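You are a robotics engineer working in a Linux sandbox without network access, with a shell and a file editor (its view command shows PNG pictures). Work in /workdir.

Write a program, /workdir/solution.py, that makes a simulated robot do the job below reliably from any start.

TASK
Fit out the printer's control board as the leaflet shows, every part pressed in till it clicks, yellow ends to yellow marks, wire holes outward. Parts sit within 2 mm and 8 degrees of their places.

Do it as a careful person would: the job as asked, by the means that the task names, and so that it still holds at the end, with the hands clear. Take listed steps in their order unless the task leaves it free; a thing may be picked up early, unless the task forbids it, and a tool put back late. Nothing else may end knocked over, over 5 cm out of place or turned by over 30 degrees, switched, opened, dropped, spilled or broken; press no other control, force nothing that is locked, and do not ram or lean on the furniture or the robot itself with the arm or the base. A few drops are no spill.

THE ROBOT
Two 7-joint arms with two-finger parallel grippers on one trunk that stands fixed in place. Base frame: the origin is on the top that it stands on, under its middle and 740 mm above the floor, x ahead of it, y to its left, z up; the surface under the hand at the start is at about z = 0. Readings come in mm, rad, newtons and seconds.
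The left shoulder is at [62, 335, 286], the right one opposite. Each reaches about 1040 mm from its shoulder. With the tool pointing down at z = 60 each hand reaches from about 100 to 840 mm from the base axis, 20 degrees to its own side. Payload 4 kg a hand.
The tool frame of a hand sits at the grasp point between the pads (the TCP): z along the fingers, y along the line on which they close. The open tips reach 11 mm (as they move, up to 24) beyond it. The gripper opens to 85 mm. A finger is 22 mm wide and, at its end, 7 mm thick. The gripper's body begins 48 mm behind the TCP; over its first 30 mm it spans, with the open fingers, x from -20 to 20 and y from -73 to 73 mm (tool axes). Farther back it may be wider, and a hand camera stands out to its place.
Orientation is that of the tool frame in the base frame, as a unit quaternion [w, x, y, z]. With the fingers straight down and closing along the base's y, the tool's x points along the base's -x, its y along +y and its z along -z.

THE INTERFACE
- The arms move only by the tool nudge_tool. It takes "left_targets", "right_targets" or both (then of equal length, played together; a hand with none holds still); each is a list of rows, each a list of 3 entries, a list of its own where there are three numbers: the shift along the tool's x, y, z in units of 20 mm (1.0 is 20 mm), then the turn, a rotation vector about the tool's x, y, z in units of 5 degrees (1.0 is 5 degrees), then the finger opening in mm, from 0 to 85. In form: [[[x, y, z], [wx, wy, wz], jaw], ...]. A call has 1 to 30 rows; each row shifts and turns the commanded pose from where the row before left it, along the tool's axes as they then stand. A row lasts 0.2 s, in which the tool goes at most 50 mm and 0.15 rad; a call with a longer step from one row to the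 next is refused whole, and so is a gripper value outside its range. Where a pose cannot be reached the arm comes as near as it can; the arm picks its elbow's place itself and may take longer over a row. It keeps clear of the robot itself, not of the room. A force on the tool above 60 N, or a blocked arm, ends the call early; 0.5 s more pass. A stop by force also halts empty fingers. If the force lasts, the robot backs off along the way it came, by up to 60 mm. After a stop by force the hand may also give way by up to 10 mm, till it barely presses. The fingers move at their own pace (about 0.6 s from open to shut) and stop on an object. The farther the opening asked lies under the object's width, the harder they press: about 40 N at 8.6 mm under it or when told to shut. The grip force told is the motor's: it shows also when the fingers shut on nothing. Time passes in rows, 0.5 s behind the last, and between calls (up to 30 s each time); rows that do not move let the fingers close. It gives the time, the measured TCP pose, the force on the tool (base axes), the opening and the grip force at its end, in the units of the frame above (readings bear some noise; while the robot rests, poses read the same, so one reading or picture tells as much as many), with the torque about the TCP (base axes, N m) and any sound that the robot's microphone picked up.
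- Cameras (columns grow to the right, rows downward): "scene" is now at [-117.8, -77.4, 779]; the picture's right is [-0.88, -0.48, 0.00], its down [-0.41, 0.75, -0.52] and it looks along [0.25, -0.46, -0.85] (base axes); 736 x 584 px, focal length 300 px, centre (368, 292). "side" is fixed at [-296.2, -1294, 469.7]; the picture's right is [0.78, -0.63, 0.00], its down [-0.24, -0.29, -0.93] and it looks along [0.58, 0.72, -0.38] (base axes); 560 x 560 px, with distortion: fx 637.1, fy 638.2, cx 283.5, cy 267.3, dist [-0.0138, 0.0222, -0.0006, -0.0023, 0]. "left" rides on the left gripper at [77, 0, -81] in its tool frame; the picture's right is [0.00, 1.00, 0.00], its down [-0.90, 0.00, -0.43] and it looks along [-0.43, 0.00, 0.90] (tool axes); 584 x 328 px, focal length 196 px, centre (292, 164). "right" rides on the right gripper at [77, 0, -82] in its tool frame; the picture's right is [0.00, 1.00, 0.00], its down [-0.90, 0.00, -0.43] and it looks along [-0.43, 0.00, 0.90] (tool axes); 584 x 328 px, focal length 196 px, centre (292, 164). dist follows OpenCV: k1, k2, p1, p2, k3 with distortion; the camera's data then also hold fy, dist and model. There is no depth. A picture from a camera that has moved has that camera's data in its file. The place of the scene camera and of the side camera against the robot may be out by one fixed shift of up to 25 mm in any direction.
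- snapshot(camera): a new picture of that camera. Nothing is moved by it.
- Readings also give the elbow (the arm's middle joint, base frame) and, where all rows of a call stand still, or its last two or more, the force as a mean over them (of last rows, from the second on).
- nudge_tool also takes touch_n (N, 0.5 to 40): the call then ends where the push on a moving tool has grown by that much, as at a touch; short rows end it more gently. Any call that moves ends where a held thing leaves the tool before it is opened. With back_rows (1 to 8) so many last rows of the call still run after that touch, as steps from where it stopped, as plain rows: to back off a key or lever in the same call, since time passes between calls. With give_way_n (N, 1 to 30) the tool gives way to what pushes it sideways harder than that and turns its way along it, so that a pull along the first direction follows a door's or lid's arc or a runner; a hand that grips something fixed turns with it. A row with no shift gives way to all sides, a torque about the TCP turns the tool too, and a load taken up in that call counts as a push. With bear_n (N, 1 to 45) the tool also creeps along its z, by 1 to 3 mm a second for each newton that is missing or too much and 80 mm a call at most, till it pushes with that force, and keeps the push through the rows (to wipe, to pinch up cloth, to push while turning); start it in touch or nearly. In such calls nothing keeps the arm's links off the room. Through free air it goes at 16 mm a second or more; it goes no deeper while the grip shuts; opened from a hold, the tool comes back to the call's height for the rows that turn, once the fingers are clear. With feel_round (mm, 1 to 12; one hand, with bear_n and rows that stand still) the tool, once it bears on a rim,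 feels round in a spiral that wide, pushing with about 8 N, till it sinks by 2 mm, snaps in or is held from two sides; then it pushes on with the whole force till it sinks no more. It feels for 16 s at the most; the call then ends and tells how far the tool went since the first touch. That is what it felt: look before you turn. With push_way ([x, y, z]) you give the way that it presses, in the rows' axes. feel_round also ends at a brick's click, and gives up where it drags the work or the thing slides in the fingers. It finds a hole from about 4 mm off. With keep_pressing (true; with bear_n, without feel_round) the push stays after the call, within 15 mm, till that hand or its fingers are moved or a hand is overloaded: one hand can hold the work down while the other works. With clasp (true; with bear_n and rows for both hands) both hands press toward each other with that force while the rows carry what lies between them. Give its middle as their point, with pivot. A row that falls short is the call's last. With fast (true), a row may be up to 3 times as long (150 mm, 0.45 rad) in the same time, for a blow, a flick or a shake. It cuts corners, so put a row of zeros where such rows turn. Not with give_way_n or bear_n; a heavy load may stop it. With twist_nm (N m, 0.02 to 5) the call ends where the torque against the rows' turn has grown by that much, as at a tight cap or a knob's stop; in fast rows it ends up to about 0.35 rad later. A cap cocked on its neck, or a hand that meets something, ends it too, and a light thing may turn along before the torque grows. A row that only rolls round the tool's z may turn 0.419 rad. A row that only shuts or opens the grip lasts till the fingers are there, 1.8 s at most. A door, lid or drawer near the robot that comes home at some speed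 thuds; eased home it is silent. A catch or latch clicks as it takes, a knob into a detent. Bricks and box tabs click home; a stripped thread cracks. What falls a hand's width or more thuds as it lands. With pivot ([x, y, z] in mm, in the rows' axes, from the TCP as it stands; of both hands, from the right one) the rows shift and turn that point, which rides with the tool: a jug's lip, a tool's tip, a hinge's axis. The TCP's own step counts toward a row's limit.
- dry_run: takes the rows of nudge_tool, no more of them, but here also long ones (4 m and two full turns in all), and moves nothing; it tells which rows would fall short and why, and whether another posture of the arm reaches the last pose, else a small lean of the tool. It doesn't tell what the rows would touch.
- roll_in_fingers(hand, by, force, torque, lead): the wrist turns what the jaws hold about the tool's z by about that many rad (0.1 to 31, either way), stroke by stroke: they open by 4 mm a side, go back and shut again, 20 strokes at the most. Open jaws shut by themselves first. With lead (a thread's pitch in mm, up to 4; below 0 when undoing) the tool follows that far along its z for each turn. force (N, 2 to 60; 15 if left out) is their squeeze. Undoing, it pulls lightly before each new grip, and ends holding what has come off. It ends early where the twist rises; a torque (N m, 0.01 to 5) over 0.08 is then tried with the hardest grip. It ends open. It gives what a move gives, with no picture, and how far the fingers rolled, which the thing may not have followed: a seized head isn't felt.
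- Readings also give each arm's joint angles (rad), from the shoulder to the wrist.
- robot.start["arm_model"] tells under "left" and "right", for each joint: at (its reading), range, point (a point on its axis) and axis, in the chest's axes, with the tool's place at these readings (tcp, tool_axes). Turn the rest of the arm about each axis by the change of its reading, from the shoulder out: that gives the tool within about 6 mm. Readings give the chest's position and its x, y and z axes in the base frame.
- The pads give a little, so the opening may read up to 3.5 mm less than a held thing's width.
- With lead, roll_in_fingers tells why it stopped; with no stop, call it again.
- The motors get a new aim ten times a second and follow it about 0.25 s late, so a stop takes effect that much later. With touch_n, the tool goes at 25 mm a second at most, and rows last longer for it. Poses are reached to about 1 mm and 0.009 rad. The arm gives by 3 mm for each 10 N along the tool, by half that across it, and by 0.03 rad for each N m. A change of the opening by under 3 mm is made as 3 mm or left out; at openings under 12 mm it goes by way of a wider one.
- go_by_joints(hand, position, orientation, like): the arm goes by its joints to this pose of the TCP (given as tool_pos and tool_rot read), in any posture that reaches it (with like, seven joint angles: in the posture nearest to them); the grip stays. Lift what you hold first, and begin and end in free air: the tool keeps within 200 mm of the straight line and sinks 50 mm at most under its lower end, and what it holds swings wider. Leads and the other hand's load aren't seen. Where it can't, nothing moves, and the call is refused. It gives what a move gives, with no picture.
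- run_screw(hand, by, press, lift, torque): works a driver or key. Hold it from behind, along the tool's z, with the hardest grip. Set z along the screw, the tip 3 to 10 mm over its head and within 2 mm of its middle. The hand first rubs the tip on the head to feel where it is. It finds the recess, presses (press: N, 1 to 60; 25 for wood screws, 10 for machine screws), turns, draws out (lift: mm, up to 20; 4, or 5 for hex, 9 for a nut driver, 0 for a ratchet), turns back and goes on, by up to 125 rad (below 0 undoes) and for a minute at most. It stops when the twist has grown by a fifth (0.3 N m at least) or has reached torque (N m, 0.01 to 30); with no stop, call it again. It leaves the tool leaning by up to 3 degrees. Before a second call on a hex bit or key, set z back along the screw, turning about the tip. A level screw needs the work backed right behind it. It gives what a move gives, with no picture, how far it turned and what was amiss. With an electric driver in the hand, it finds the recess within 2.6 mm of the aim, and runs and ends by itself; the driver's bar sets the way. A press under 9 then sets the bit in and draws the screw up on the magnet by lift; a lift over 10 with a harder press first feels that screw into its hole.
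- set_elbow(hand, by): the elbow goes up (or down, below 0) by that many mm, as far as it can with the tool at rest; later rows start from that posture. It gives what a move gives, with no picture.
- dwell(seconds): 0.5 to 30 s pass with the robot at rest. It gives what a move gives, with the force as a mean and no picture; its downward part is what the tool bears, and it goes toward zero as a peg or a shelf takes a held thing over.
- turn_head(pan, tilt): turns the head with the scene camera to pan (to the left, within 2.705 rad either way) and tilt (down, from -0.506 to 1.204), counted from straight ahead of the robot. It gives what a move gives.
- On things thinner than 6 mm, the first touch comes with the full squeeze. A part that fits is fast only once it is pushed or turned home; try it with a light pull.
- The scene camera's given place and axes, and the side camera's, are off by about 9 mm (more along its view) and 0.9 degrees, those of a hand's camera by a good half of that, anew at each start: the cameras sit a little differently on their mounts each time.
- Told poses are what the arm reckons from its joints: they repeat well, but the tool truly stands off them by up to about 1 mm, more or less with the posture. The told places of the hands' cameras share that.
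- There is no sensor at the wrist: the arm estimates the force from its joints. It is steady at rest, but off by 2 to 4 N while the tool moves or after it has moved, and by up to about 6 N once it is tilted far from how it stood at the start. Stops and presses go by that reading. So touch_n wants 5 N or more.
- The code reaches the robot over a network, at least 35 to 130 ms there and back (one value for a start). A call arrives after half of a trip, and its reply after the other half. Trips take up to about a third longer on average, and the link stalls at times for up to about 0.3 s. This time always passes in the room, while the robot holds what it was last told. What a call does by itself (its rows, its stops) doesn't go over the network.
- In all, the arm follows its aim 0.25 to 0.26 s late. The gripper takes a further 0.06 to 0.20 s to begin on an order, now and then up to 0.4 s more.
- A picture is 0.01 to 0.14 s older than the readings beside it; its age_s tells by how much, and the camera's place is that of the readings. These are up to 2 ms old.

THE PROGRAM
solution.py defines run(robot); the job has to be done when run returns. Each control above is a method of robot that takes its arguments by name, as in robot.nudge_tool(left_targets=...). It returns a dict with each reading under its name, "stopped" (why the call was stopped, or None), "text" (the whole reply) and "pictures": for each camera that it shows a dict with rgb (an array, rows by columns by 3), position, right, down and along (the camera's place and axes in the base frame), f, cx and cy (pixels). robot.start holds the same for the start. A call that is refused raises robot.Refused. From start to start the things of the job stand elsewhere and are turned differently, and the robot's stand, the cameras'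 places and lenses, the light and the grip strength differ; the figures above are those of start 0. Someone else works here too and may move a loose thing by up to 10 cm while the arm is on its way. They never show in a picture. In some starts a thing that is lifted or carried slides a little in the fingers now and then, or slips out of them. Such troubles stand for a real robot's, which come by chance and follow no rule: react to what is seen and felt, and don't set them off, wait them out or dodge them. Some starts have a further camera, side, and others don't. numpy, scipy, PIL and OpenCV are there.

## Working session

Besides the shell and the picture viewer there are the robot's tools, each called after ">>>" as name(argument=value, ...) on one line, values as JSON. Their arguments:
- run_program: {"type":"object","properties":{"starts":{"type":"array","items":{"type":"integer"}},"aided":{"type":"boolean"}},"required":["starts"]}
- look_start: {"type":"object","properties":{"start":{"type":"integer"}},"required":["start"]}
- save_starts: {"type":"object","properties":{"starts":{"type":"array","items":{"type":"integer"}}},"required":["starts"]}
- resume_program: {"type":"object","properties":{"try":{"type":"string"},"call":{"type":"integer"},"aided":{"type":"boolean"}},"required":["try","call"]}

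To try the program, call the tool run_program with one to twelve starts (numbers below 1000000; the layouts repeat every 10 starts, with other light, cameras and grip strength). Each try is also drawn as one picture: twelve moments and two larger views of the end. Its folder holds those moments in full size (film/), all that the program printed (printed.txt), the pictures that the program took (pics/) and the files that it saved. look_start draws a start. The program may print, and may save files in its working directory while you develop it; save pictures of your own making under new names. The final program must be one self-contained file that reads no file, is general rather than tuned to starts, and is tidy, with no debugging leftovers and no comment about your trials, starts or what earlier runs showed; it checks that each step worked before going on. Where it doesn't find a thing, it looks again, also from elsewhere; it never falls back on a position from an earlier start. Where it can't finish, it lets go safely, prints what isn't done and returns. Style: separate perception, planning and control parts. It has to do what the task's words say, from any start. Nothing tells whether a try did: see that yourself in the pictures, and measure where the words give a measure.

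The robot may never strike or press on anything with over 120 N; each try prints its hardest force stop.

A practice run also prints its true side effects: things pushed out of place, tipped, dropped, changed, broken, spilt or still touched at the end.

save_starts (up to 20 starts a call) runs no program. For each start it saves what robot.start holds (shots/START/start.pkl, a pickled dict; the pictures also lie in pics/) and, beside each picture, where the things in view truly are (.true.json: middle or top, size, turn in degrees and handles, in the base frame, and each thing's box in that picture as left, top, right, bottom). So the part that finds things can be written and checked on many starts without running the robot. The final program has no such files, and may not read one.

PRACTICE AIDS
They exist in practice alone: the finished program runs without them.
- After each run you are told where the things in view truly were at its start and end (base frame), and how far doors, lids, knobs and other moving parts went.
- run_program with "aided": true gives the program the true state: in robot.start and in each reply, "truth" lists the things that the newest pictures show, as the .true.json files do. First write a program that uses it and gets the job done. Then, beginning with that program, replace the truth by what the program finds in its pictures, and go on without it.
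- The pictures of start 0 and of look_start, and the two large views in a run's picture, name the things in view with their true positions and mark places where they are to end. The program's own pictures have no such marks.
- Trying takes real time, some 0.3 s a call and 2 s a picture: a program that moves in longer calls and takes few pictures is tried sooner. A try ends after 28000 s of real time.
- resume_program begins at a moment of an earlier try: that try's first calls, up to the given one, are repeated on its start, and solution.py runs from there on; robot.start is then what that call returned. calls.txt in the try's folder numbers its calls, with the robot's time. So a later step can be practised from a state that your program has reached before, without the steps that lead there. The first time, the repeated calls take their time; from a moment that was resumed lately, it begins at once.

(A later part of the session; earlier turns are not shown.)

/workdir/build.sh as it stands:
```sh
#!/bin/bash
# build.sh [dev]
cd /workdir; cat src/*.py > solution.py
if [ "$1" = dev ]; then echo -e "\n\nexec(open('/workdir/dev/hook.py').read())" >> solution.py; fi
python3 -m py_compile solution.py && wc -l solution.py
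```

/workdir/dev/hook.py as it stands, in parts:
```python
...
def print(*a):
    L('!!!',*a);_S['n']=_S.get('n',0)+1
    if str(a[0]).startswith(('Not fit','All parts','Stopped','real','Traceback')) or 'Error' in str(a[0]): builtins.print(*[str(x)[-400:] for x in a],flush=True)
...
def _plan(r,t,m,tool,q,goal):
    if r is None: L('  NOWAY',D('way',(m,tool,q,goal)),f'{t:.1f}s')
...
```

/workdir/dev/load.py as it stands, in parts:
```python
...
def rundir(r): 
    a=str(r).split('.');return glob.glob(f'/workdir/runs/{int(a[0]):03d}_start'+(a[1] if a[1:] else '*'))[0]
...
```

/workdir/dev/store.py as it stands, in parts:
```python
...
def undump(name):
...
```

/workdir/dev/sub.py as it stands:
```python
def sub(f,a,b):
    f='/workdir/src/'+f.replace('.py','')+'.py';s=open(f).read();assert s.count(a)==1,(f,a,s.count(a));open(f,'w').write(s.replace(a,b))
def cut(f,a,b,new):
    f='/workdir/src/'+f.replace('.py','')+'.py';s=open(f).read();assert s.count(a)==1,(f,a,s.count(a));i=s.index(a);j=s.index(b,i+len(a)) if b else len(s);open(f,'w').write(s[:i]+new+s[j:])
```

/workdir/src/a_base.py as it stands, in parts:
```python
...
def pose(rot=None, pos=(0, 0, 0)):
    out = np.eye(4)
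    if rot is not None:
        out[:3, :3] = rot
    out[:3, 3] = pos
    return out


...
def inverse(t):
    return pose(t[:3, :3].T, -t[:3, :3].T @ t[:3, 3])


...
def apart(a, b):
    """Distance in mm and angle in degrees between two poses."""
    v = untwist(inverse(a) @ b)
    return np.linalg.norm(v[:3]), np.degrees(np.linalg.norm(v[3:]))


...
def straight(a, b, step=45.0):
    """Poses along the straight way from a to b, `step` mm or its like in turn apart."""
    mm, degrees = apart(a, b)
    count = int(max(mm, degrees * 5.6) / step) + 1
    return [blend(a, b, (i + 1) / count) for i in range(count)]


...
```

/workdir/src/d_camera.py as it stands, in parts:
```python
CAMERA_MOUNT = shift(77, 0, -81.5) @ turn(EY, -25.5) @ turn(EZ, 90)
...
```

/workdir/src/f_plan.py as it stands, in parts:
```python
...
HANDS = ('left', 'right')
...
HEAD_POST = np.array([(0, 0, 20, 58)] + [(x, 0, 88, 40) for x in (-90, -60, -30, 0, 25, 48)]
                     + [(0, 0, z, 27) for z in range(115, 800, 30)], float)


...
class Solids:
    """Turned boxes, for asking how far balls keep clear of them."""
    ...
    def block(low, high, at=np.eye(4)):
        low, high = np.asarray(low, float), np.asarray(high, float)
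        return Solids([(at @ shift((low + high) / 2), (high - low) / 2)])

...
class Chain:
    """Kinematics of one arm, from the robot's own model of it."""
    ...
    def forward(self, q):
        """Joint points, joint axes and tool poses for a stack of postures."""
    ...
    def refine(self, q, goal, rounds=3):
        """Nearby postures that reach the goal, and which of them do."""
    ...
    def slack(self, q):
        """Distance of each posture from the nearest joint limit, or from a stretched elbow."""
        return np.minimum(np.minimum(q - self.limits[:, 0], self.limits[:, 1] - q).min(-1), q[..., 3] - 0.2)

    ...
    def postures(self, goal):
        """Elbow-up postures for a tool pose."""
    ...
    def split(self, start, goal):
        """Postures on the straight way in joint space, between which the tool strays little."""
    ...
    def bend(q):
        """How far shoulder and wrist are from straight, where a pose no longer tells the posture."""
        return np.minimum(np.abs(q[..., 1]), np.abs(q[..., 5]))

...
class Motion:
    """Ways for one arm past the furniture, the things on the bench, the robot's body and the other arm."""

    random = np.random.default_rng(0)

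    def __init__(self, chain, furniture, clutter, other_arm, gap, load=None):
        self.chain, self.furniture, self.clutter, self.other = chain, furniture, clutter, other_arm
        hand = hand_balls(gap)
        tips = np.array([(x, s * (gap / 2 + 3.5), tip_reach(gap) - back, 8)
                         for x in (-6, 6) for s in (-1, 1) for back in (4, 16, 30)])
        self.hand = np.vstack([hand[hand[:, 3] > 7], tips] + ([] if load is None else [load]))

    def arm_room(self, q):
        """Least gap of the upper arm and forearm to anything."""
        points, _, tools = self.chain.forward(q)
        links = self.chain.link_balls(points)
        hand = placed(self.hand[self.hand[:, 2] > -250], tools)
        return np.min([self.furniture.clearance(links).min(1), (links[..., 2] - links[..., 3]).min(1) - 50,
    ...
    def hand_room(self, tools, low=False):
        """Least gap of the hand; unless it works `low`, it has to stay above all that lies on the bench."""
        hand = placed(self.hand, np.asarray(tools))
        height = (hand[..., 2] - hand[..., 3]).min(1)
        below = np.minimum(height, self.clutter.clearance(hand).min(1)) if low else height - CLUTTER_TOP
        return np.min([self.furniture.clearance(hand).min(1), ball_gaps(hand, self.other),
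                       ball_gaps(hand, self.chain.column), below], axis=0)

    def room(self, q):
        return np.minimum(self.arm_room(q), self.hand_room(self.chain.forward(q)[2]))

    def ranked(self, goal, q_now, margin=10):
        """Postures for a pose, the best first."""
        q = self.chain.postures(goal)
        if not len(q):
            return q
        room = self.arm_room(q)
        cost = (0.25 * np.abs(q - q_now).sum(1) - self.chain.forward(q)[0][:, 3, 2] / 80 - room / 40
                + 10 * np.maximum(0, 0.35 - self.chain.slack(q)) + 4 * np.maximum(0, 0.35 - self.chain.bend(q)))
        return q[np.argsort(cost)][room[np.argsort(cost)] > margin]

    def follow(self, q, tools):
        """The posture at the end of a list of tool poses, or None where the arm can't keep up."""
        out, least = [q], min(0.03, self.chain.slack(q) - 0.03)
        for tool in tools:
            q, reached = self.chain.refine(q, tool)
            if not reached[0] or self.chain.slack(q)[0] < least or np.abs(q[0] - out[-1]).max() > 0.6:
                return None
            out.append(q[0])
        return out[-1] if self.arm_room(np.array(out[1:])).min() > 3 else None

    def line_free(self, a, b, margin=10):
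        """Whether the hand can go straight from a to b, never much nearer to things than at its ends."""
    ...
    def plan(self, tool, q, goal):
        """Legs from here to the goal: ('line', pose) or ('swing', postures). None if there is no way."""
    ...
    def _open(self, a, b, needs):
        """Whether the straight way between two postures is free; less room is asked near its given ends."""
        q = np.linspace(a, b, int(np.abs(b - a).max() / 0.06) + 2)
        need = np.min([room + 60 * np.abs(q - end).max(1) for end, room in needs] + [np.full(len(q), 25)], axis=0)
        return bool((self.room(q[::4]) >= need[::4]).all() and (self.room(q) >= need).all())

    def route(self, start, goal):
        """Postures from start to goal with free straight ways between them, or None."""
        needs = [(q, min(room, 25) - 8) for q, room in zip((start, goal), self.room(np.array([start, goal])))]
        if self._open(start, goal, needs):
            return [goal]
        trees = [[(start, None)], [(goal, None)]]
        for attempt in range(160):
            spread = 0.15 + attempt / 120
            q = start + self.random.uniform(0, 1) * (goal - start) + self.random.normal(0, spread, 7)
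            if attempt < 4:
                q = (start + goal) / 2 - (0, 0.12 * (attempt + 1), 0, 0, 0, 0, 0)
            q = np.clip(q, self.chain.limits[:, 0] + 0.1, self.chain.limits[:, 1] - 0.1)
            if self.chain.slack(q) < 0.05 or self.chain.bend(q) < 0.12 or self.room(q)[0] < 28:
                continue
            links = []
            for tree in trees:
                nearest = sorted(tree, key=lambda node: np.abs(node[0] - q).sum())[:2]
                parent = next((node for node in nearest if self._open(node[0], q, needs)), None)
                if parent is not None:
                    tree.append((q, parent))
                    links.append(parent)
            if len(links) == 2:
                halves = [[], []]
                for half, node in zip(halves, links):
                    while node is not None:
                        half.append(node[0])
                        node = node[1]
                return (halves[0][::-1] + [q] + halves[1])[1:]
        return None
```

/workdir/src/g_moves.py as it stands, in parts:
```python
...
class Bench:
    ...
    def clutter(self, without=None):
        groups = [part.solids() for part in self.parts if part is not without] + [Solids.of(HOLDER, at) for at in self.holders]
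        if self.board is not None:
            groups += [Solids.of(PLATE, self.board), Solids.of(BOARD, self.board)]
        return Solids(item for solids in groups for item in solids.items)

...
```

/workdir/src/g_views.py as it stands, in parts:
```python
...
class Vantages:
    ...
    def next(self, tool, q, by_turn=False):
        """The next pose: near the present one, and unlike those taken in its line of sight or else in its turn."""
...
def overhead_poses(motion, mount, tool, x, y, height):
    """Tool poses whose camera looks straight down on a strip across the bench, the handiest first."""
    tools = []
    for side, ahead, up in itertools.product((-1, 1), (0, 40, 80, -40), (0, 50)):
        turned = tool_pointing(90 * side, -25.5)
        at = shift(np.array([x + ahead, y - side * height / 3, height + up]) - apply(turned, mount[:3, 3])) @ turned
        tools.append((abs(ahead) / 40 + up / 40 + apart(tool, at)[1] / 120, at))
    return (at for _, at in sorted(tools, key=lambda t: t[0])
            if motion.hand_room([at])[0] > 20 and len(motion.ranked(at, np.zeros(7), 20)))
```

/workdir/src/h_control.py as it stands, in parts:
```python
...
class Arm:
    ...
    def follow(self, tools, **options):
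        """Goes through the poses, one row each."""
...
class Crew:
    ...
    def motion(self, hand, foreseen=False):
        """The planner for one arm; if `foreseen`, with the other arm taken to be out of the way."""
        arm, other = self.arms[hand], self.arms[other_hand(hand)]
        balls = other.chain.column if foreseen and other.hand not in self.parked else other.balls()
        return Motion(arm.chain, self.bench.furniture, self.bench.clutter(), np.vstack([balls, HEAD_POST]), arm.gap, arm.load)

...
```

```bash
cd /workdir/dev; cat > t_mount2.py <<'EOF'
from load import *
import re,json
np.set_printoptions(precision=2,suppress=True,linewidth=200)
for s in (12,14,17,18):
    d=rundir(f'17.{s}');last={};rows=[];P=sorted(glob.glob(d+'/pics/*.json'));P=[p for p in P if not os.path.basename(p).startswith('000')]
    k=0
    for l in open(d+'/log.txt'):
        m=re.match(r'\s+#(\d+) \d+ \w+ ([lr]) \[([^\]]*)\]',l)
        if m: last[m[2]]=np.array(m[3].split(),float)
        if l.startswith('   view') and k<len(P):
            j=json.load(open(P[k]));h='l' if 'left' in P[k] else 'r';k+=1
            if h not in last: continue
            l_,_,r=np.linalg.svd(np.c_[j['right'],j['down'],j['along']]);T=pose(l_@r,j['position'])@inverse(CAMERA_MOUNT)
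            if h=='r': o=last[h]-T[:3,3];rows.append(np.r_[o,o@T[:3,:3]])
    rows=np.array(rows);print(s,len(rows),len(P),'base',np.median(rows[:,:3],0),rows[:,:3].std(0),'tool',np.median(rows[:,3:],0),rows[:,3:].std(0))
EOF
python3 t_mount2.py; cd ../runs; grep -n -B3 -A12 "REFUSED" 017_start18/log.txt | sed -n 200,260p | cut -c1-170
```

```text
12 355 379 base [ -0.82 -21.61   1.49] [143.8  362.29  88.95] tool [14.09  3.95  4.31] [240.72 281.05 153.59]
14 376 389 base [ 0.97 -0.16  0.59] [139.3  288.12  63.54] tool [ 13.67 -23.21  -0.67] [205.02 219.4  121.12]
17 361 385 base [  0.2  -17.08   0.81] [163.29 290.94  75.69] tool [ 43.79 -14.45  -2.1 ] [228.77 217.61 125.03]
18 285 313 base [ -0.07 -28.18   2.07] [167.51 372.39 102.36] tool [16.77  0.04 -1.47] [289.6  247.38 193.78]
1456-    #1173 2200 nu16 l [-237.1 -238.5  690.4] F [-1.9 -2.8  0.7] g 14.1    swing<park
1457:    REFUSED go_by_joints it found no way there; nothing moved
1458-    #1175 2201 nu26 l [-237.1 -238.5  690.4] F [-2.  -3.   0.9] g 14.1    swing<park
1459:    REFUSED go_by_joints it found no way there; nothing moved
1460-    #1177 2202 nu16 l [-237.1 -238.5  690.4] F [-1.9 -3.   0.7] g 14.1    swing<park
1461:    REFUSED go_by_joints it found no way there; nothing moved
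1462-    #1179 2203 nu26 l [-237.1 -238.5  690.4] F [-2.  -3.   0.8] g 14.1    swing<park
1463:    REFUSED go_by_joints it found no way there; nothing moved
1464-    #1181 2204 nu16 l [-237.1 -238.5  690.4] F [-1.8 -3.1  0.8] g 14.1    swing<park
1465:    REFUSED go_by_joints it found no way there; nothing moved
1466-    #1183 2205 nu16 l [-237.1 -238.5  690.4] F [-1.9 -3.1  0.7] g 14.1    swing<park
1467:    REFUSED go_by_joints it found no way there; nothing moved
1468-    #1185 2206 nu16 l [-237.1 -238.5  690.4] F [-1.9 -3.1  0.8] g 14.1    swing<park
1469:    REFUSED go_by_joints it found no way there; nothing moved
1470-    #1187 2207 nu16 l [-237.1 -238.5  690.4] F [-1.9 -3.1  0.5] g 14.1    swing<park
1471:    REFUSED go_by_joints it found no way there; nothing moved
1472-    #1189 2208 nu20 l [-237.1 -238.5  690.4] F [-1.9 -3.1  0.6] g 14.1    swing<park
1473:    REFUSED go_by_joints it found no way there; nothing moved
1474-    #1191 2209 nu16 l [-237.1 -238.5  690.4] F [-1.8 -3.   0.7] g 14.1    swing<park
1475:    REFUSED go_by_joints it found no way there; nothing moved
1476-    #1193 2210 nu21 l [-237.1 -238.5  690.4] F [-2.  -3.1  0.7] g 14.1    swing<park
1477-    #1194 2213 go r [ 493.8 -430.6  464.8] F [-0.4  0.5 -1.3] g 85.1    swing<_views
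1478-    #1195 2216 go r [ 400.4 -128.   109.8] F [ 1.  -0.7  1. ] g 85.1    swing<_views
1479-    #1196 2216 nu1 r [ 401.4 -127.4  110.8] F [ 1.5 -1.2  1.4] g 85.1    _views<_any_views
1480-   view 230 _views<_any_views
1481:    REFUSED go_by_joints it found no way there; nothing moved
1482-    #1199 2218 nu16 l [-237.2 -238.4  690.4] F [-1.8 -3.2  0.8] g 14.1    swing<park
1483:    REFUSED go_by_joints it found no way there; nothing moved
1484-    #1201 2219 nu16 l [-237.2 -238.4  690.4] F [-1.8 -3.4  0.8] g 14.1    swing<park
1485:    REFUSED go_by_joints it found no way there; nothing moved
1486-    #1203 2220 nu16 l [-237.2 -238.4  690.4] F [-1.6 -3.4  0.8] g 14.1    swing<park
1487:    REFUSED go_by_joints it found no way there; nothing moved
1488-    #1205 2220 nu16 l [-237.1 -238.4  690.4] F [-1.8 -3.3  0.7] g 14.1    swing<park
1489:    REFUSED go_by_joints it found no way there; nothing moved
1490-    #1207 2221 nu26 l [-237.2 -238.4  690.4] F [-1.9 -3.3  0.7] g 14.1    swing<park
1491:    REFUSED go_by_joints it found no way there; nothing moved
1492-    #1209 2222 nu16 l [-237.2 -238.4  690.4] F [-2.1 -3.3  0.8] g 14.1    swing<park
1493:    REFUSED go_by_joints it found no way there; nothing moved
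1494-    #1211 2223 nu26 l [-237.1 -238.4  690.4] F [-1.9 -3.4  0.6] g 14.1    swing<park
1495:    REFUSED go_by_joints it found no way there; nothing moved
1496-    #1213 2224 nu16 l [-237.2 -238.4  690.4] F [-1.9 -3.3  0.7] g 14.1    swing<park
1497:    REFUSED go_by_joints it found no way there; nothing moved
1498-    #1215 2225 nu26 l [-237.2 -238.4  690.4] F [-1.7 -3.4  0.8] g 14.1    swing<park
1499:    REFUSED go_by_joints it found no way there; nothing moved
1500-    #1217 2226 nu16 l [-237.2 -238.4  690.4] F [-1.7 -3.3  0.8] g 14.1    swing<park
1501:    REFUSED go_by_joints it found no way there; nothing moved
1502-    #1219 2227 nu16 l [-237.2 -238.4  690.4] F [-1.8 -3.6  0.9] g 14.1    swing<park
1503-    #1220 2230 go l [-379.1 -259.8  708.3] F [ 0.3 -3.9  0.7] g 14.1    swing<park
1504:    REFUSED go_by_joints it found no way there; nothing moved
1505-    #1222 2231 nu16 l [-339.6 -269.   734.7] F [-0.4 -4.8  1. ] g 14.1    swing<park
1506:    REFUSED go_by_joints it found no way there; nothing moved
1507-    #1224 2232 nu16 l [-339.8 -269.   734.4] F [-0.8 -4.8  0.9] g 14.1    swing<park
1508:    REFUSED go_by_joints it found no way there; nothing moved
1509-    #1226 2233 nu24 l [-339.8 -269.   734.5] F [-0.7 -4.8  0.9] g 14.1    swing<park
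1510:    REFUSED go_by_joints it found no way there; nothing moved
1511-    #1228 2234 nu16 l [-339.8 -269.   734.5] F [-0.8 -4.8  0.9] g 14.1    swing<park
1512:    REFUSED go_by_joints it found no way there; nothing moved
1513-    #1230 2235 nu8 l [-339.8 -269.   734.5] F [-0.8 -4.9  1. ] g 14.1    swing<park
1514:    REFUSED go_by_joints it found no way there; nothing moved
1515-    #1232 2236 nu16 l [-339.8 -269.   734.5] F [-0.7 -4.9  0.9] g 14.1    swing<park
1516-    #1233 2238 go r [ 448.6 -235.8  148.3] F [ 0.2  0.7 -1. ] g 85.1    swing<_views
```

```bash
cd /workdir/dev; ls ../runs/017_start12/pics | grep json | head -8;ls ../runs/017_start12/pics | grep json | wc -l; cd ../runs; grep -n "#[0-9]* [0-9]* [a-z0-9]* l \|REFUSED\|!!!\| MOVE" 017_start18/log.txt | awk -F: '$1>1235 && $1<1345' | cut -c1-150 | head -60
```

```text
000_left.json
000_right.json
000_scene.json
000_side.json
009_right.json
011_right.json
015_right.json
020_right.json
383
1239:    #997 1909 nu5 l [ 242.6 -250.2   75.2] F [-0.4 -1.6  0.4] g 16.0 {'touch_n': 11}   feel_along<_insert
1243:    #999 1910 nu1 l [ 242.7 -250.6   73.4] F [-0.6 -1.3  0.4] g 16.0    settle_at<_insert
1244:    #1000 1912 nu4 l [ 242.9 -250.8   70.1] F [-2.6  4.2 15. ] g 16.0 {'bear_n': 15.0}   press<press
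1248:    #1001 1913 nu2 l [ 242.9 -250.7   70.1] F [-1.6  1.5  9.1] g 16.0    _insert<carry_out
1249:    #1002 1914 nu1 l [ 243.1 -250.7   70.1] F [ 0.2 -0.8  3.9] g 16.0    settle_at<_insert
1250:    #1003 1914 nu1 l [ 241.7 -250.5   72.1] F [ 0.4 -4.7  0.9] g 16.0    settle_at<_insert
1251:    #1004 1915 nu1 l [ 242.7 -249.3   72.4] F [-1.  -2.2 -0.5] g 16.0    settle_at<_insert
1252:    #1005 1921 nu4 l [ 242.2 -250.8   63. ] F [-0.3 -2.2  0.6] g 16.0 {'bear_n': 34.0, 'feel_round': 4} stopped in row 4 (left hand): it sank and
1255:    #1006 1922 nu2 l [ 242.2 -250.7   62.8] F [-0.3 -2.6 -0.5] g 22.0    open_to<_release
1256:    #1007 1924 nu5 l [ 242.5 -250.9   99.2] F [-1.  -1.1  0.2] g 22.0    _release<_r
1259: MOVE d189_plan FAN narrow terminal block [ 129.5 -265.     6.7] right h0 tilt 46>46 cost 7.6 [3.7 3.1] [332.8 -22.9] 1.1s pad [-7.   0.  22.5]
1260:    #1009 1926 nu1 l [ 242.3 -250.4  118.6] F [-1.3 -0.7 -1.1] g 22.0    park<_pick
1261:    #1010 1929 go l [ 455.6 -447.   370.7] F [-0.5 -4.8  0.6] g 22.0    swing<park
1262:    #1011 1932 go l [662.5 -59.5 369.5] F [-2.6 -2.7  0.8] g 22.0    swing<park
1263:    #1012 1935 go l [583.7 345.  388.6] F [-0.2 -1.9 -0.1] g 22.0    swing<park
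1264:    #1013 1941 go l [169.8 740.  379.8] F [ 1.2 -1.7 -0.9] g 22.0    swing<park
1289: MOVE d195_plan FAN narrow terminal block [332.1 -19.7   6.1] right h0 tilt 22>68 cost 2.3 [2.2 4. ] SEAT 0.1s pad [ 1.4  0.  22.9]
```

```bash
cd /workdir/dev; sed -i "s/P=sorted(glob.glob(d+'\/pics\/\*.json'));/P=sorted(glob.glob(d+'\/pics\/*.json'),key=lambda p:int(os.path.basename(p).split('_')[0]));/" t_mount2.py; python3 t_mount2.py; cd ../runs; grep -n "#[0-9]* [0-9]* [a-z0-9]* l \|REFUSED\|!!!\| MOVE" 017_start18/log.txt | awk -F: '$1>1300 && $1<1445' | cut -c1-150 | head -50
```

```text
12 355 379 base [-0.42 -0.99  0.36] [0.18 0.2  0.19] tool [ 0.    0.13 -0.27] [0.77 0.73 0.44]
14 376 389 base [1.02 1.04 0.43] [0.19 0.21 0.19] tool [ 0.53  0.08 -0.55] [0.82 1.07 0.43]
17 361 385 base [0.44 1.25 0.41] [0.22 0.26 0.24] tool [ 0.1  -0.15 -0.52] [0.86 0.89 0.55]
18 285 313 base [0.   0.97 1.2 ] [0.47 0.62 0.32] tool [ 0.66 -0.18 -1.28] [0.68 0.62 0.44]
1355: MOVE d206_plan HOT END narrow terminal block [ 140.5 -385.2    6.3] right h0 tilt 42>42 cost 8.6 [3.3 3.1] [ 118.6 -114.5] 0.9s pad [ 7.   0.  2
1384: MOVE d212_plan HOT END narrow terminal block [ 115.4 -116.5    6.3] left h0 tilt 70>20 cost 3.3 [2.2 4. ] SEAT 0.0s pad [-7.8 -0.  17.7]
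1391:    #1113 2103 nu2 l [169.9 740.  379.8] F [ 0.  -1.4 -0.3] g 25.8    open_to<_pick
1392:    #1114 2107 go l [140.7 737.7 352.9] F [-1.  -0.8 -0.2] g 25.8    swing<_pick
1393:    #1115 2109 go l [154.5 684.4 269.6] F [ 0.  -2.6  0. ] g 25.8    swing<_pick
1394:    #1116 2112 go l [ 97.6 577.8 355.8] F [ 0.8 -1.7  0. ] g 25.8    swing<_pick
1395:    #1117 2116 go l [129.8 774.  602.9] F [ 2.8 -3.6 -0.1] g 25.8    swing<_pick
1396:    #1118 2119 go l [207.3 656.8 924. ] F [ 3.5 -3.6  0.2] g 25.8    swing<_pick
1397:    #1119 2124 go l [237.8 322.1 795.7] F [0.3 0.  1.5] g 25.8    swing<_pick
1398:    #1120 2127 go l [-67.6  89.7 678.1] F [-0.5 -2.2  1.9] g 25.8    swing<_pick
1399:    #1121 2130 go l [-419.3  213.2  383.5] F [-1.3 -3.1  1. ] g 25.8    swing<_pick
1400:    #1122 2133 go l [-228.6  195.4  560.8] F [-2.  -1.7 -0.4] g 25.8    swing<_pick
1401:    #1123 2137 go l [-112.5  228.3  126.9] F [-1.  -1.6  2.2] g 25.8    swing<_pick
1402:    #1124 2140 go l [-207.9  -59.2  236.1] F [ 0.3 -0.3  1. ] g 25.8    swing<_pick
1403:    #1125 2142 go l [  74.1 -140.2  104. ] F [-0.1  0.1  0.9] g 25.8    swing<_pick
1404:    #1126 2143 nu2 l [  74.2 -140.2   34.7] F [-0.7 -1.1  1.6] g 25.8    _pick<carry_out
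1407:    #1128 2146 nu7 l [  99.1 -126.8   20.5] F [-1.4  0.2  4. ] g 25.8 {'touch_n': 11}   feel_along<_pick
1410:    #1130 2147 nu2 l [ 100.2 -126.4   20.8] F [-1.7 -2.9  5.3] g 25.8 {'touch_n': 10}   _pick<carry_out
1411:    #1131 2148 nu3 l [ 100.2 -126.4   20.7] F [-1.9 -2.   4.9] g 14.1    grip<_pick
1412:    #1132 2150 nu4 l [ 100.3 -125.7   64.2] F [-0.8 -2.3 -0.2] g 14.1    _lift<_insert
1415:    #1134 2152 nu2 l [ 100.5 -125.   114.1] F [-1.  -1.4  0.4] g 14.1    _insert<carry_out
1416:    #1135 2155 go l [ -78.3 -198.1  293.1] F [-0.9 -2.3  1.1] g 14.1    swing<_insert
1417:    REFUSED go_by_joints it found no way there; nothing moved
1418:    #1137 2161 nu16 l [  20.5 -258.6  591.9] F [-0.5 -2.3  1. ] g 14.1    swing<_insert
1419:    REFUSED go_by_joints it found no way there; nothing moved
1420:    #1139 2163 nu8 l [  61.  -274.1  576.5] F [-1.6 -2.2  1.7] g 14.1    swing<_insert
1421:    REFUSED go_by_joints it found no way there; nothing moved
1422:    #1141 2164 nu8 l [  60.8 -274.   576.5] F [-1.7 -2.1  1.7] g 14.1    swing<_insert
1423:    REFUSED go_by_joints it found no way there; nothing moved
1424:    #1143 2165 nu16 l [  60.7 -274.   576.4] F [-1.7 -2.2  1.7] g 14.1    swing<_insert
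1425:    REFUSED go_by_joints it found no way there; nothing moved
1426:    #1145 2166 nu8 l [  52.3 -278.7  572.2] F [-2.7 -1.8  1.8] g 14.1    swing<_insert
1427:    #1146 2167 nu4 l [  52.4 -278.9  572.1] F [-2.2 -1.8  2. ] g 14.1    _lift<_lay_down
1430:    REFUSED go_by_joints it found no way there; nothing moved
1431:    #1149 2168 nu10 l [  55.4 -277.4  566.3] F [-2.1 -2.   2. ] g 14.1    swing<_lay_down
1432:    REFUSED go_by_joints it found no way there; nothing moved
1433:    #1151 2169 nu10 l [  55.6 -277.3  566.4] F [-1.9 -2.1  2. ] g 14.1    swing<_lay_down
1434:    #1152 2171 go l [  -7.  -160.4  368.6] F [-1.6 -1.7  0.6] g 14.1    swing<_lay_down
1435:    REFUSED go_by_joints it found no way there; nothing moved
1436:    #1154 2175 nu16 l [ 101.1 -125.7  116. ] F [-1.1 -1.1  2.2] g 14.1    swing<_lay_down
1437:!!! HOT END: the left hand found no way to [ 100. -126.   46.] (the left arm did not get to its posture: None)
1439:    #1156 2179 go l [ 50.1 -95.4 327.2] F [-1.2 -1.   0. ] g 14.1    swing<park
1440:    #1157 2181 go l [ -54.3 -107.7  225. ] F [-0.7 -2.   1.4] g 14.1    swing<park
1441:    REFUSED go_by_joints it found no way there; nothing moved
1442:    #1159 2183 nu8 l [ -46.8 -135.5  203.6] F [-1.  -0.3  1.3] g 14.1    swing<park
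1443:    REFUSED go_by_joints it found no way there; nothing moved
1444:    #1161 2186 nu8 l [-125.6 -254.1  383.7] F [-1.4 -0.6  0.6] g 14.1    swing<park
```

```bash
cd /workdir/runs; for s in 10 12 13 17; do echo == $s; grep -B1 -A1 REFUSED 017_start$s/log.txt | grep -v "^--" | sed 's/F \[[^]]*\]//' | awk '{if($1=="REFUSED"){printf "%s  ==> ",p; getline; print $3,$4,$5,$6,$7,$8,$NF; p=$3" "$4" "$5" "$6" "$7" "$8} else p=$1" "$3" "$4" "$5" "$6" "$7" "$8}' | head -14; done
```

```text
== 10
#147 go r [ 622.7 -321.1 606.2]  ==> nu8 r [ 745.4 -379.6 673.5] swing<_lay_down
#215 go r [ 52.1 -602.3 169.9]  ==> nu16 r [ 169.2 -658.9 244.1] swing<_pick
#284 go r [ 98.6 -612.4 194.6]  ==> nu8 r [ 143.9 -483.8 230.7] swing<_pick
#456 go l [ 339.1 -430.8 203.7]  ==> nu12 l [ 286.3 -489.8 139.4] swing<_insert
#520 go r [ 341.6 -709.9 542.2]  ==> nu16 r [ 414.1 -570.8 224.7] swing<_lay_down
#741 nu2 l [ 373.4 -383.3 126.1]  ==> nu16 l [ 215.5 -466.9 260.2] swing<_insert
#779 go l [ 239.9 -453.5 243.6]  ==> nu16 l [ 374.4 -382.3 126.4] swing<_lay_down
#1030 go r [ 185.4 -290.9 174.  ==> nu30 r [ 42.1 -128.9 405.9] swing<_views
#1087 go r [-293. -147.2 916.4] g  ==> nu16 r [-346.6 -584.1 751.8] g swing<_views
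#1165 go r [-259.3 -76.8 198.2] g  ==> nu8 r [-240.9 58.2 211.3] g swing<_views
#1491 go r [ 144.9 -1111.2 606.  ==> nu13 r [ 258.1 -983.2 283.9] swing<_insert
== 12
#301 go r [ -99. -190.5 196.7]  ==> nu8 r [-129.8 -125.2 198.1] g swing<_views
#412 go r [ 228.7 6.6 1057.6]  ==> nu19 r [-136.8 200.5 836.7] g swing<_views
#415 go r [-451.1 114.9 340.5] g  ==> nu16 r [-128.7 113.2 99.7] g swing<_views
#422 nu2 r [-112.3 136.4 108.1] g  ==> nu16 r [-55.2 269.9 574.8] g swing<_overhead
#425 go r [-301. 258.8 498. ]  ==> nu8 r [-137.9 440.3 553.5] g swing<_overhead
#562 go r [ 397.9 -141.6 572.7]  ==> nu16 r [ 8.3 -425.9 769.9] swing<_views
#714 go r [279.1 -50.2 150.3] g  ==> nu8 r [295.9 -45.5 151.1] g swing<_insert
#903 go r [-318.8 -467. 502.3] g  ==> nu13 r [-169. -785. 506.] g swing<_views
nu13 r [-169. -785. 506.] g  ==> nu16 r [ 185.8 -887.6 500.9] swing<_views
#1180 go r [ -78.9 -225.4 808.  ==> nu16 r [-214. -4.6 566.4] g swing<_views
nu16 r [-214. -4.6 566.4] g  ==> nu16 r [-213.8 -5. 567.2] g swing<_views
nu16 r [-213.8 -5. 567.2] g  ==> nu8 r [-213.8 -5. 567.2] g swing<_views
nu8 r [-213.8 -5. 567.2] g  ==> nu8 r [-213.8 -5. 567.2] g swing<_views
nu8 r [-213.8 -5. 567.2] g  ==> nu8 r [-213.8 -5. 567.2] g swing<_views
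== 13
#21 go r [ 484.1 -466.9 431.  ==> nu16 r [ 673.3 -391.1 968.4] swing<_overhead
#171 go r [ 806.8 -284.1 599.7]  ==> nu9 r [704.5 -87.6 432.3] g swing<_insert
#229 go r [381.8 52.8 151.8] g  ==> nu16 r [ 223.2 -202.9 251. swing<_insert
#274 go r [409.4 -37.4 893.1] g  ==> nu16 r [ 694.1 -419.5 870. swing<_lay_down
#308 go r [ 436.4 -961.9 665.7]  ==> nu8 r [ 314.5 -980.3 621.5] swing<_insert
nu8 r [ 314.5 -980.3 621.5]  ==> nu16 r [ 640.5 -703. 370.1] swing<_insert
nu16 r [ 640.5 -703. 370.1]  ==> nu9 r [ 669. -447.1 375. swing<_insert
#338 go r [ 487.4 -199.4 760.4]  ==> nu8 r [ 195.7 -242.9 824.1] swing<_views
#413 go r [ 404.9 -572.3 400.5]  ==> nu16 r [ 64.3 -797.9 275.7] swing<_lay_down
#478 go r [ 172.7 -187.4 265.5]  ==> nu16 r [ 52. -232.4 530.6] swing<_views
#499 go r [-460. 81.3 478. ]  ==> nu16 r [-331.4 32.2 827.5] g swing<_views
#1052 go r [ 67. -281.1 1209.1]  ==> nu24 r [-155.5 -116.1 1157.5] g swing<_pick
nu24 r [-155.5 -116.1 1157.5] g  ==> nu8 r [-155.5 -116.1 1157.5] g swing<_pick
#1058 go r [ 4. 172.8 471.5]  ==> nu16 r [ 46.1 122.2 106.5] swing<_pick
== 17
#128 go r [ 338.9 -213.4 144.2]  ==> nu8 r [326.4 -1.3 207.2] g swing<_lay_down
#132 go r [ 473.2 -311.4 288.5]  ==> nu16 r [ 251.1 -474.8 513.1] swing<_lay_down
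#258 go r [-263.4 -318.8 1181.3] g  ==> nu24 r [-276.6 36.1 886.5] g swing<_pick
nu24 r [-276.6 36.1 886.5] g  ==> nu17 r [-279.2 37.1 883.4] g swing<_pick
#266 go r [ -55.9 -139.6 130.4]  ==> nu8 r [ 80.8 -152.5 254.7] swing<_pick
#307 nu2 r [104.8 157.4 131.1] g  ==> nu11 r [340.3 298.2 248.5] g swing<_lay_down
nu11 r [340.3 298.2 248.5] g  ==> nu13 r [356. -45.1 121.1] g swing<_lay_down
#437 go r [-162.9 -132.8 666.2] g  ==> nu16 r [ 156.8 -240.2 839.4] swing<_insert
nu16 r [ 156.8 -240.2 839.4]  ==> nu27 r [ 247.1 2.9 1020.1] swing<_insert
#442 go r [429.5 68.9 602.5] g  ==> nu16 r [361.5 90.5 268.8] g swing<_insert
#676 go r [ 534.9 -177.4 523.  ==> nu13 r [ 408.1 -428.8 745.1] swing<_insert
nu13 r [ 408.1 -428.8 745.1]  ==> nu9 r [ 575.1 -347.4 535.1] swing<_insert
#819 go r [300. 5.5 897.3] g  ==> nu16 r [ -50. -418.3 1099.6] swing<_insert
#946 go r [ 343.4 -676.4 592.8]  ==> nu8 r [ 352.1 -562.2 614.4] swing<_views
```

```bash
cd /workdir/dev; cat > t_route.py <<'EOF'
from load import *
import sys,pickle,time
np.set_printoptions(precision=2,suppress=True,linewidth=200)
tot=[]
for s in map(int,sys.argv[1].split(',')):
    d=rundir(f'17.{s}');S=pickle.load(open(f'/workdir/shots/{s}/start.pkl','rb'))
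    bench,motions=undump(sorted(glob.glob(d+'/d*_plan.pkl'))[0])[:2]
    bench.parts=[]
    ch={h:Chain(S['arm_model'][h],np.array(S['chest position'])) for h in HANDS}
    if not tot: print(ch['right'].limits.T,ch['right'].axes.sum(1))
    q={h:np.array(S[h+'_joint angles']) for h in HANDS};at={h:ch[h].forward(q[h])[2][0] for h in HANDS}
    for f in sorted(glob.glob(d+'/v*.pkl'))[:int(sys.argv[2])]:
        v=pickle.load(open(f,'rb'));h=v['hand']
        if not v['tag'].startswith(('_views','_overhead')) and not (v['tag'].startswith(('_pick','_aim','_lay')) and max(apart(at[h],v['tool']))>60): continue
        m=Motion(ch[h],bench.furniture,bench.clutter(),np.vstack([ch['left' if h=='right' else 'right'].column,HEAD_POST]),v['gap'])
        t=time.time();legs=m.plan(at[h],q[h],v['tool']);t=time.time()-t
        if legs is None: tot.append((np.nan,0,0,0,0,t));print(s,f[-8:-4],h,v['tag'],'none',v['tool'][:3,3],v['tool'][:3,2],len(m.ranked(v['tool'],q[h])));continue
        Q=[q[h]];n=0;q0=q[h]
        for how,way in legs:
            if how=='swing':
                for g in way: n+=len(ch[h].split(Q[-1],g));Q+=list(np.linspace(Q[-1],g,12)[1:])
            else:
                e=m.follow(Q[-1],straight(ch[h].forward(Q[-1])[2][0],way));Q.append(e if e is not None else ch[h].refine(Q[-1],way,6)[0][0])
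        P=ch[h].forward(np.array(Q))[0][:,7];q[h]=Q[-1];at[h]=v['tool'];L=np.linalg.norm(np.diff(P,axis=0),axis=1).sum()
        tot.append((L,P[:,2].max(),P[:,0].min(),n,np.abs(np.diff(Q,axis=0)).max(1).sum(),t))
        if len(sys.argv)>3 and (P[:,2].max()>750 or P[:,0].min()<-220): print(s,f[-8:-4],h,v['tag'][:8],np.array(tot[-1][:4]).round(),q0,'->',q[h])
T=np.array(tot);ok=np.isfinite(T[:,0]);print('n',len(T),'none',(~ok).sum(),'len',T[ok,0].mean(),'z>750',(T[:,1]>750).sum(),'x<-220',(T[:,2]<-220).sum(),'pieces',T[ok,3].mean(),'rad',T[ok,4].mean(),'time',T[:,5].mean())
EOF
python3 t_route.py 13,17 250 v
```

```text
[[-3.05 -2.2  -3.05  0.03 -3.05 -2.04 -3.05]
 [ 3.05  2.2   3.05  2.53  3.05  2.04  3.05]] [ 1.  1. -1.  1. -1.  1. -1.]
13 v014 right _views<_ [2706.  354. -362.   11.] [ 0.38  0.42 -0.64  2.39 -0.26  0.27 -1.76] -> [ 2.65  0.62  0.46  2.28 -0.13  0.72 -2.62]
13 v016 right _pick<ca [2308.  823.   26.    5.] [ 1.5   0.44  0.01  2.43 -0.26  0.61 -0.2 ] -> [ 1.45  0.45  0.01  2.37 -0.16  0.52  2.9 ]
13 v027 right _pick<ca [2802.  866.  119.    8.] [1.08 0.74 0.   1.76 0.31 1.23 0.3 ] -> [ 0.29  0.89  0.    2.34  2.45 -0.85  0.07]
13 v035 right _aim<_in [2990. 1005.   38.    7.] [-2.48  1.13  0.    1.97  2.48 -1.22 -0.03] -> [1.02 0.65 0.   1.91 0.32 1.09 0.34]
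13 v056 right _lay_dow [2993. 1041.   62.    8.] [ 0.27  0.48  0.01  2.38 -1.13  0.36 -0.86] -> [-0.51  1.01  0.    2.32 -2.29 -0.92 -0.16]
13 v064 right _views<_ [5040.  784.   -9.   14.] [-2.42  1.15  0.    1.74  2.7  -1.41 -0.11] -> [0.83 0.65 0.   1.86 0.08 0.97 0.15]
13 v090 right _views<_ [4137.  950. -458.   10.] [-2.21  0.5  -0.55  2.38  0.4   0.83  2.88] -> [ 2.42  1.07  0.    1.25  0.49  1.48 -2.63]
13 v092 right _views<_ [5191. 1201. -368.   14.] [ 2.22  0.94  0.08  1.58  0.94  0.95 -2.35] -> [ 1.13  0.64 -0.45  1.99  1.09  0.23 -0.91]
13 v096 right _views<_ [4270.  750. -381.   12.] [ 0.86  0.38 -0.71  2.36  0.49  0.55 -2.49] -> [ 2.5   0.79  0.37  2.32  0.11  0.78 -2.76]
13 v100 right _overhea [3560. 1007.  215.    9.] [-1.64  0.92 -0.71  1.28  0.33  1.51  2.53] -> [ 0.94  0.92 -0.71  1.28 -2.58 -1.6  -0.11]
13 v135 right _pick<ca [1621.  298. -253.    4.] [-2.14  0.76 -0.86  2.21 -2.65 -0.73  1.98] -> [-2.47  0.82  0.    2.11 -0.55  0.99 -0.24]
13 v172 right _overhea [4637. 1051. -117.    9.] [-1.65  0.92 -0.71  1.28  0.33  1.51  2.53] -> [ 0.93  0.92 -0.71  1.28 -2.59 -1.59 -0.11]
13 v191 right _pick<ca [3302. 1071.  138.    8.] [-0.03  0.68  0.    2.13 -0.88  0.72 -0.49] -> [ 1.09  0.99  0.    1.66 -2.53 -1.29  0.34]
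13 v200 right _pick<ca [3136.  830.  -95.   10.] [ 1.24  0.67  0.    1.92 -0.31  0.85 -0.47] -> [ 2.17  1.34  0.26  1.1   0.51  1.65 -2.54]
13 v206 right _views<_ [4184. 1101. -482.   10.] [ 2.17  1.34  0.26  1.1   0.51  1.65 -2.54] -> [-1.71  0.73  0.89  2.33 -0.7   0.95 -2.57]
13 v212 right _pick<ca [3443.  889. -766.    8.] [ 1.36  0.89 -0.37  1.47  0.1   1.12 -0.66] -> [ 2.15  1.35  0.26  1.05  0.49  1.69 -2.53]
13 v215 right _aim<_in [3433. 1235. -202.    9.] [ 2.15  1.35  0.26  1.05  0.49  1.69 -2.53] -> [0.89 0.56 0.   2.16 0.44 0.93 0.33]
13 v224 right _overhea [4256. 1132.  215.    9.] [-1.64  0.92 -0.71  1.28  0.33  1.51  2.53] -> [ 0.93  0.92 -0.71  1.27 -2.59 -1.6  -0.1 ]
13 v233 right _lay_dow [1790.  187. -378.    5.] [-0.65  1.01  0.    2.15 -2.44 -1.04 -0.01] -> [ 0.93  0.8  -0.    1.88 -2.52 -1.03 -2.73]
13 v249 right _aim<_in [4778. 1147. -524.   15.] [ 2.32  1.08 -0.63  2.23  0.92  1.32  2.69] -> [1.11 0.63 0.   1.98 0.28 1.05 0.26]
17 v051 right _pick<ca [5447.  813. -689.   15.] [ 0.81  0.83  0.    2.18  2.66 -0.95 -0.09] -> [ 2.64  1.17 -0.26  2.14 -2.39 -1.23 -0.3 ]
17 v052 right _views<_ [4156.  918. -527.   10.] [ 2.64  1.17 -0.26  2.14 -2.39 -1.23 -0.3 ] -> [ 1.21  0.83 -0.36  1.54 -0.03  1.01 -0.94]
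17 v066 right _aim<_in [2475.  985.  172.    7.] [ 1.36  1.31  0.    1.17 -2.47 -1.72  0.43] -> [0.98 0.63 0.   1.99 0.36 1.04 0.34]
17 v077 right _views<_ [1330.  284. -280.    6.] [ 2.66  0.79  0.37  2.28 -0.04  0.87 -2.77] -> [ 2.29  0.63 -0.45  2.28  0.32  0.76  2.75]
17 v080 right _pick<ca [2083.  640. -576.    6.] [1.34 0.34 0.   2.4  0.12 0.75 0.14] -> [ 2.7   1.16 -0.27  1.91 -2.61 -1.38 -0.19]
17 v083 right _aim<_in [7677. 1182. -666.   22.] [ 2.7   1.16 -0.27  1.91 -2.61 -1.38 -0.19] -> [1.26 0.62 0.45 2.09 0.15 0.92 0.64]
17 v160 right _aim<_in [3352.  817.  222.   12.] [-1.19  0.74 -0.39  2.   -0.09  0.86 -0.62] -> [ 1.06  1.04 -0.3   1.5  -2.7  -1.64  0.01]
17 v189 right _views<_ [2240.  501. -368.    7.] [-0.14  0.76  0.02  2.43 -1.36 -0.78 -0.07] -> [-0.61  0.56  0.37  2.41  1.   -0.41 -0.68]
17 v210 right _views<_ [4480. 1008. -475.   11.] [ 1.28  0.52 -0.09  2.21  0.12  0.42 -1.47] -> [ 2.49  0.8   0.37  2.2   0.1   0.89 -2.74]
17 v237 right _views<_ [2453.  344. -337.   10.] [ 2.52  0.8   0.37  2.23  0.08  0.88 -2.75] -> [ 1.24  0.51  0.    2.23 -0.02  0.41  2.45]
n 377 none 0 len 726.0232168490137 z>750 22 x<-220 17 pieces 2.522546419098143 rad 2.441761225138279 time 0.05339117897600331
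```

```bash
cd /workdir/dev; cat > e1.py <<'EOF'
from sub import *
sub('f_plan','''                     + [(0, 0, z, 27) for z in range(115, 800, 30)], float)
''','''                     + [(0, 0, z, 27) for z in range(115, 800, 30)], float)
''')
sub('f_plan','''    random = np.random.default_rng(0)

    def __init__(self, chain, furniture, clutter, other_arm, gap, load=None):
        self.chain, self.furniture, self.clutter, self.other = chain, furniture, clutter, other_arm
''','''    random = np.random.default_rng(0)
    BEHIND = Solids.block((-900, -5, 0), (-40, 5, 1500)) + Solids.block((-900, -1500, 0), (-420, 1500, 1500))
    HIGHEST_TOOL = 720

    def __init__(self, chain, furniture, clutter, other_arm, gap, load=None):
        self.chain, self.furniture, self.clutter, self.other = chain, furniture + self.BEHIND, clutter, other_arm
''')
cut('f_plan','    def room(self, q):','    def follow(self, q, tools):','''    def room(self, q):
        tools = self.chain.forward(q)[2]
        return np.min([self.arm_room(q), self.hand_room(tools), self.HIGHEST_TOOL - tools[:, 2, 3]], axis=0)

    def _rated(self, goal, margin):
        """The postures that reach a pose with room to spare, and how awkward each is."""
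        q = self.chain.postures(goal)
        room = self.arm_room(q) if len(q) else np.zeros(0)
        q, room = q[room > margin], room[room > margin]
        return q, (1 - room / 40 + 10 * np.maximum(0, 0.3 - self.chain.slack(q)) + 3 * np.maximum(0, 0.3 - self.chain.bend(q))
                   + 3 * np.maximum(0, np.abs(q[:, 4]) - 1.7))

    def awkwardness(self, goal, margin=10):
        """Of the best posture for a pose; infinite if there is none."""
        return self._rated(goal, margin)[1].min(initial=np.inf)

    def ranked(self, goal, q_now):
        """Postures for a pose, the best first."""
        q, cost = self._rated(goal, 10)
        if not len(q):
            return q
        return q[np.argsort(cost + np.abs(q - q_now) @ (0.25, 0.25, 0.25, 0.25, 0.25, 0.25, 0.06) - self.chain.forward(q)[0][:, 3, 2] / 80)]

''')
cut('f_plan','    def route(self, start, goal):',None,'''    def _detours(self, start, goal):
        """Postures to try on the way: first with the hand farther out and higher, then ever wider at random."""
        for out, share in itertools.product((1, 2, 3, 4), (0.5, 0.05, 0.95)):
            q = start + share * (goal - start)
            yield q - np.array([0, 0.1, 0, 0.15, 0, 0, 0]) * out
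            yield q - np.array([0.2 * np.sign(q[0]), 0.05, 0.25 * q[2], 0.15, 0, 0, 0]) * out
        for spread in np.linspace(0.15, 1.3, 150):
            yield start + self.random.uniform(0, 1) * (goal - start) + self.random.normal(0, spread, 7)

    def route(self, start, goal):
        """Postures from start to goal with free straight ways between them, or None."""
        needs = [(q, min(room, 25) - 8) for q, room in zip((start, goal), self.room(np.array([start, goal])))]
        if self._open(start, goal, needs):
            return [goal]
        trees = [[[start]], [[goal]]]
        for q in self._detours(start, goal):
            q = np.clip(q, self.chain.limits[:, 0] + 0.1, self.chain.limits[:, 1] - 0.1)
            if self.chain.slack(q) < 0.05 or self.chain.bend(q) < 0.12 or self.room(q)[0] < 28:
                continue
            links = []
            for tree in trees:
                nearest = sorted(tree, key=lambda branch: np.abs(branch[-1] - q).sum())[:2]
                parent = next((branch for branch in nearest if self._open(branch[-1], q, needs)), None)
                if parent:
                    tree.append(parent + [q])
                    links.append(parent)
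            if len(links) == 2:
                return self._shortened(links[0] + [q] + links[1][::-1], needs)[1:]
        return None

    def _shortened(self, route, needs):
        for i in range(len(route) - 2, 0, -1):
            if self._open(route[i - 1], route[i + 1], needs):
                del route[i]
        return route
''')
sub('g_views','''and len(motion.ranked(at, np.zeros(7), 20)))''','''and motion.awkwardness(at, 20) < 2)''')
EOF
python3 e1.py; cd ..; ./build.sh; cd dev; python3 t_route.py 13,17 250 v
```

```text
2722 solution.py
[[-3.05 -2.2  -3.05  0.03 -3.05 -2.04 -3.05]
 [ 3.05  2.2   3.05  2.53  3.05  2.04  3.05]] [ 1.  1. -1.  1. -1.  1. -1.]
13 v090 right _views<_any_views none [-169.81   66.48   57.56] [ 0.71 -0.   -0.71] 0
13 v091 right _views<_any_views none [-45.94 210.37  57.57] [ 0.61  0.35 -0.71] 0
13 v096 right _views<_ [1579.  435. -263.    8.] [ 1.43  0.29  0.    2.38  0.01  0.48 -1.96] -> [ 2.5   0.79  0.37  2.32  0.11  0.78 -2.76]
13 v200 right _pick<carry_out none [ 45.18 122.09  35.76] [ 0.88 -0.3  -0.37] 0
13 v201 right _pick<carry_out none [ 73.34 112.32  19.89] [ 0.89 -0.28 -0.37] 0
13 v204 right _lay_down<_put_back none [ 73.76 112.58  44.19] [ 0.88 -0.3  -0.37] 0
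13 v205 right _lay_down<_put_back none [ 47.67 122.48  35.95] [ 0.88 -0.3  -0.37] 0
13 v212 right _pick<carry_out none [ 47.16 124.46  35.15] [ 0.87 -0.33 -0.37] 0
13 v213 right _pick<carry_out none [ 75.28 111.81  20.58] [ 0.88 -0.31 -0.37] 0
13 v246 right _pick<ca [1004.  232. -298.    5.] [ 0.62  0.89 -0.34  2.23 -0.32  0.79  2.79] -> [ 2.54  0.97 -0.31  2.24 -2.35 -1.1  -0.25]
13 v249 right _aim<_in [5707.  645. -339.   14.] [ 2.54  0.97 -0.31  2.24 -2.35 -1.1  -0.25] -> [1.11 0.63 0.   1.98 0.28 1.05 0.26]
17 v051 right _pick<ca [2507.  606. -319.    8.] [ 0.55  0.88 -0.34  2.17 -0.24  0.86  2.75] -> [ 2.64  1.17 -0.26  2.14  0.76  1.23  2.84]
17 v210 right _views<_any_views none [  37.34 -161.91   56.23] [ 0.61 -0.35 -0.71] 0
17 v224 right _views<_any_views none [  35.56 -170.26   56.63] [ 0.61 -0.36 -0.71] 0
17 v236 right _views<_any_views none [  34.47 -174.44   57.04] [ 0.61 -0.35 -0.71] 0
n 381 none 11 len 483.0857518913429 z>750 0 x<-220 4 pieces 1.818918918918919 rad 2.0834132821289493 time 0.05529366766061057
```

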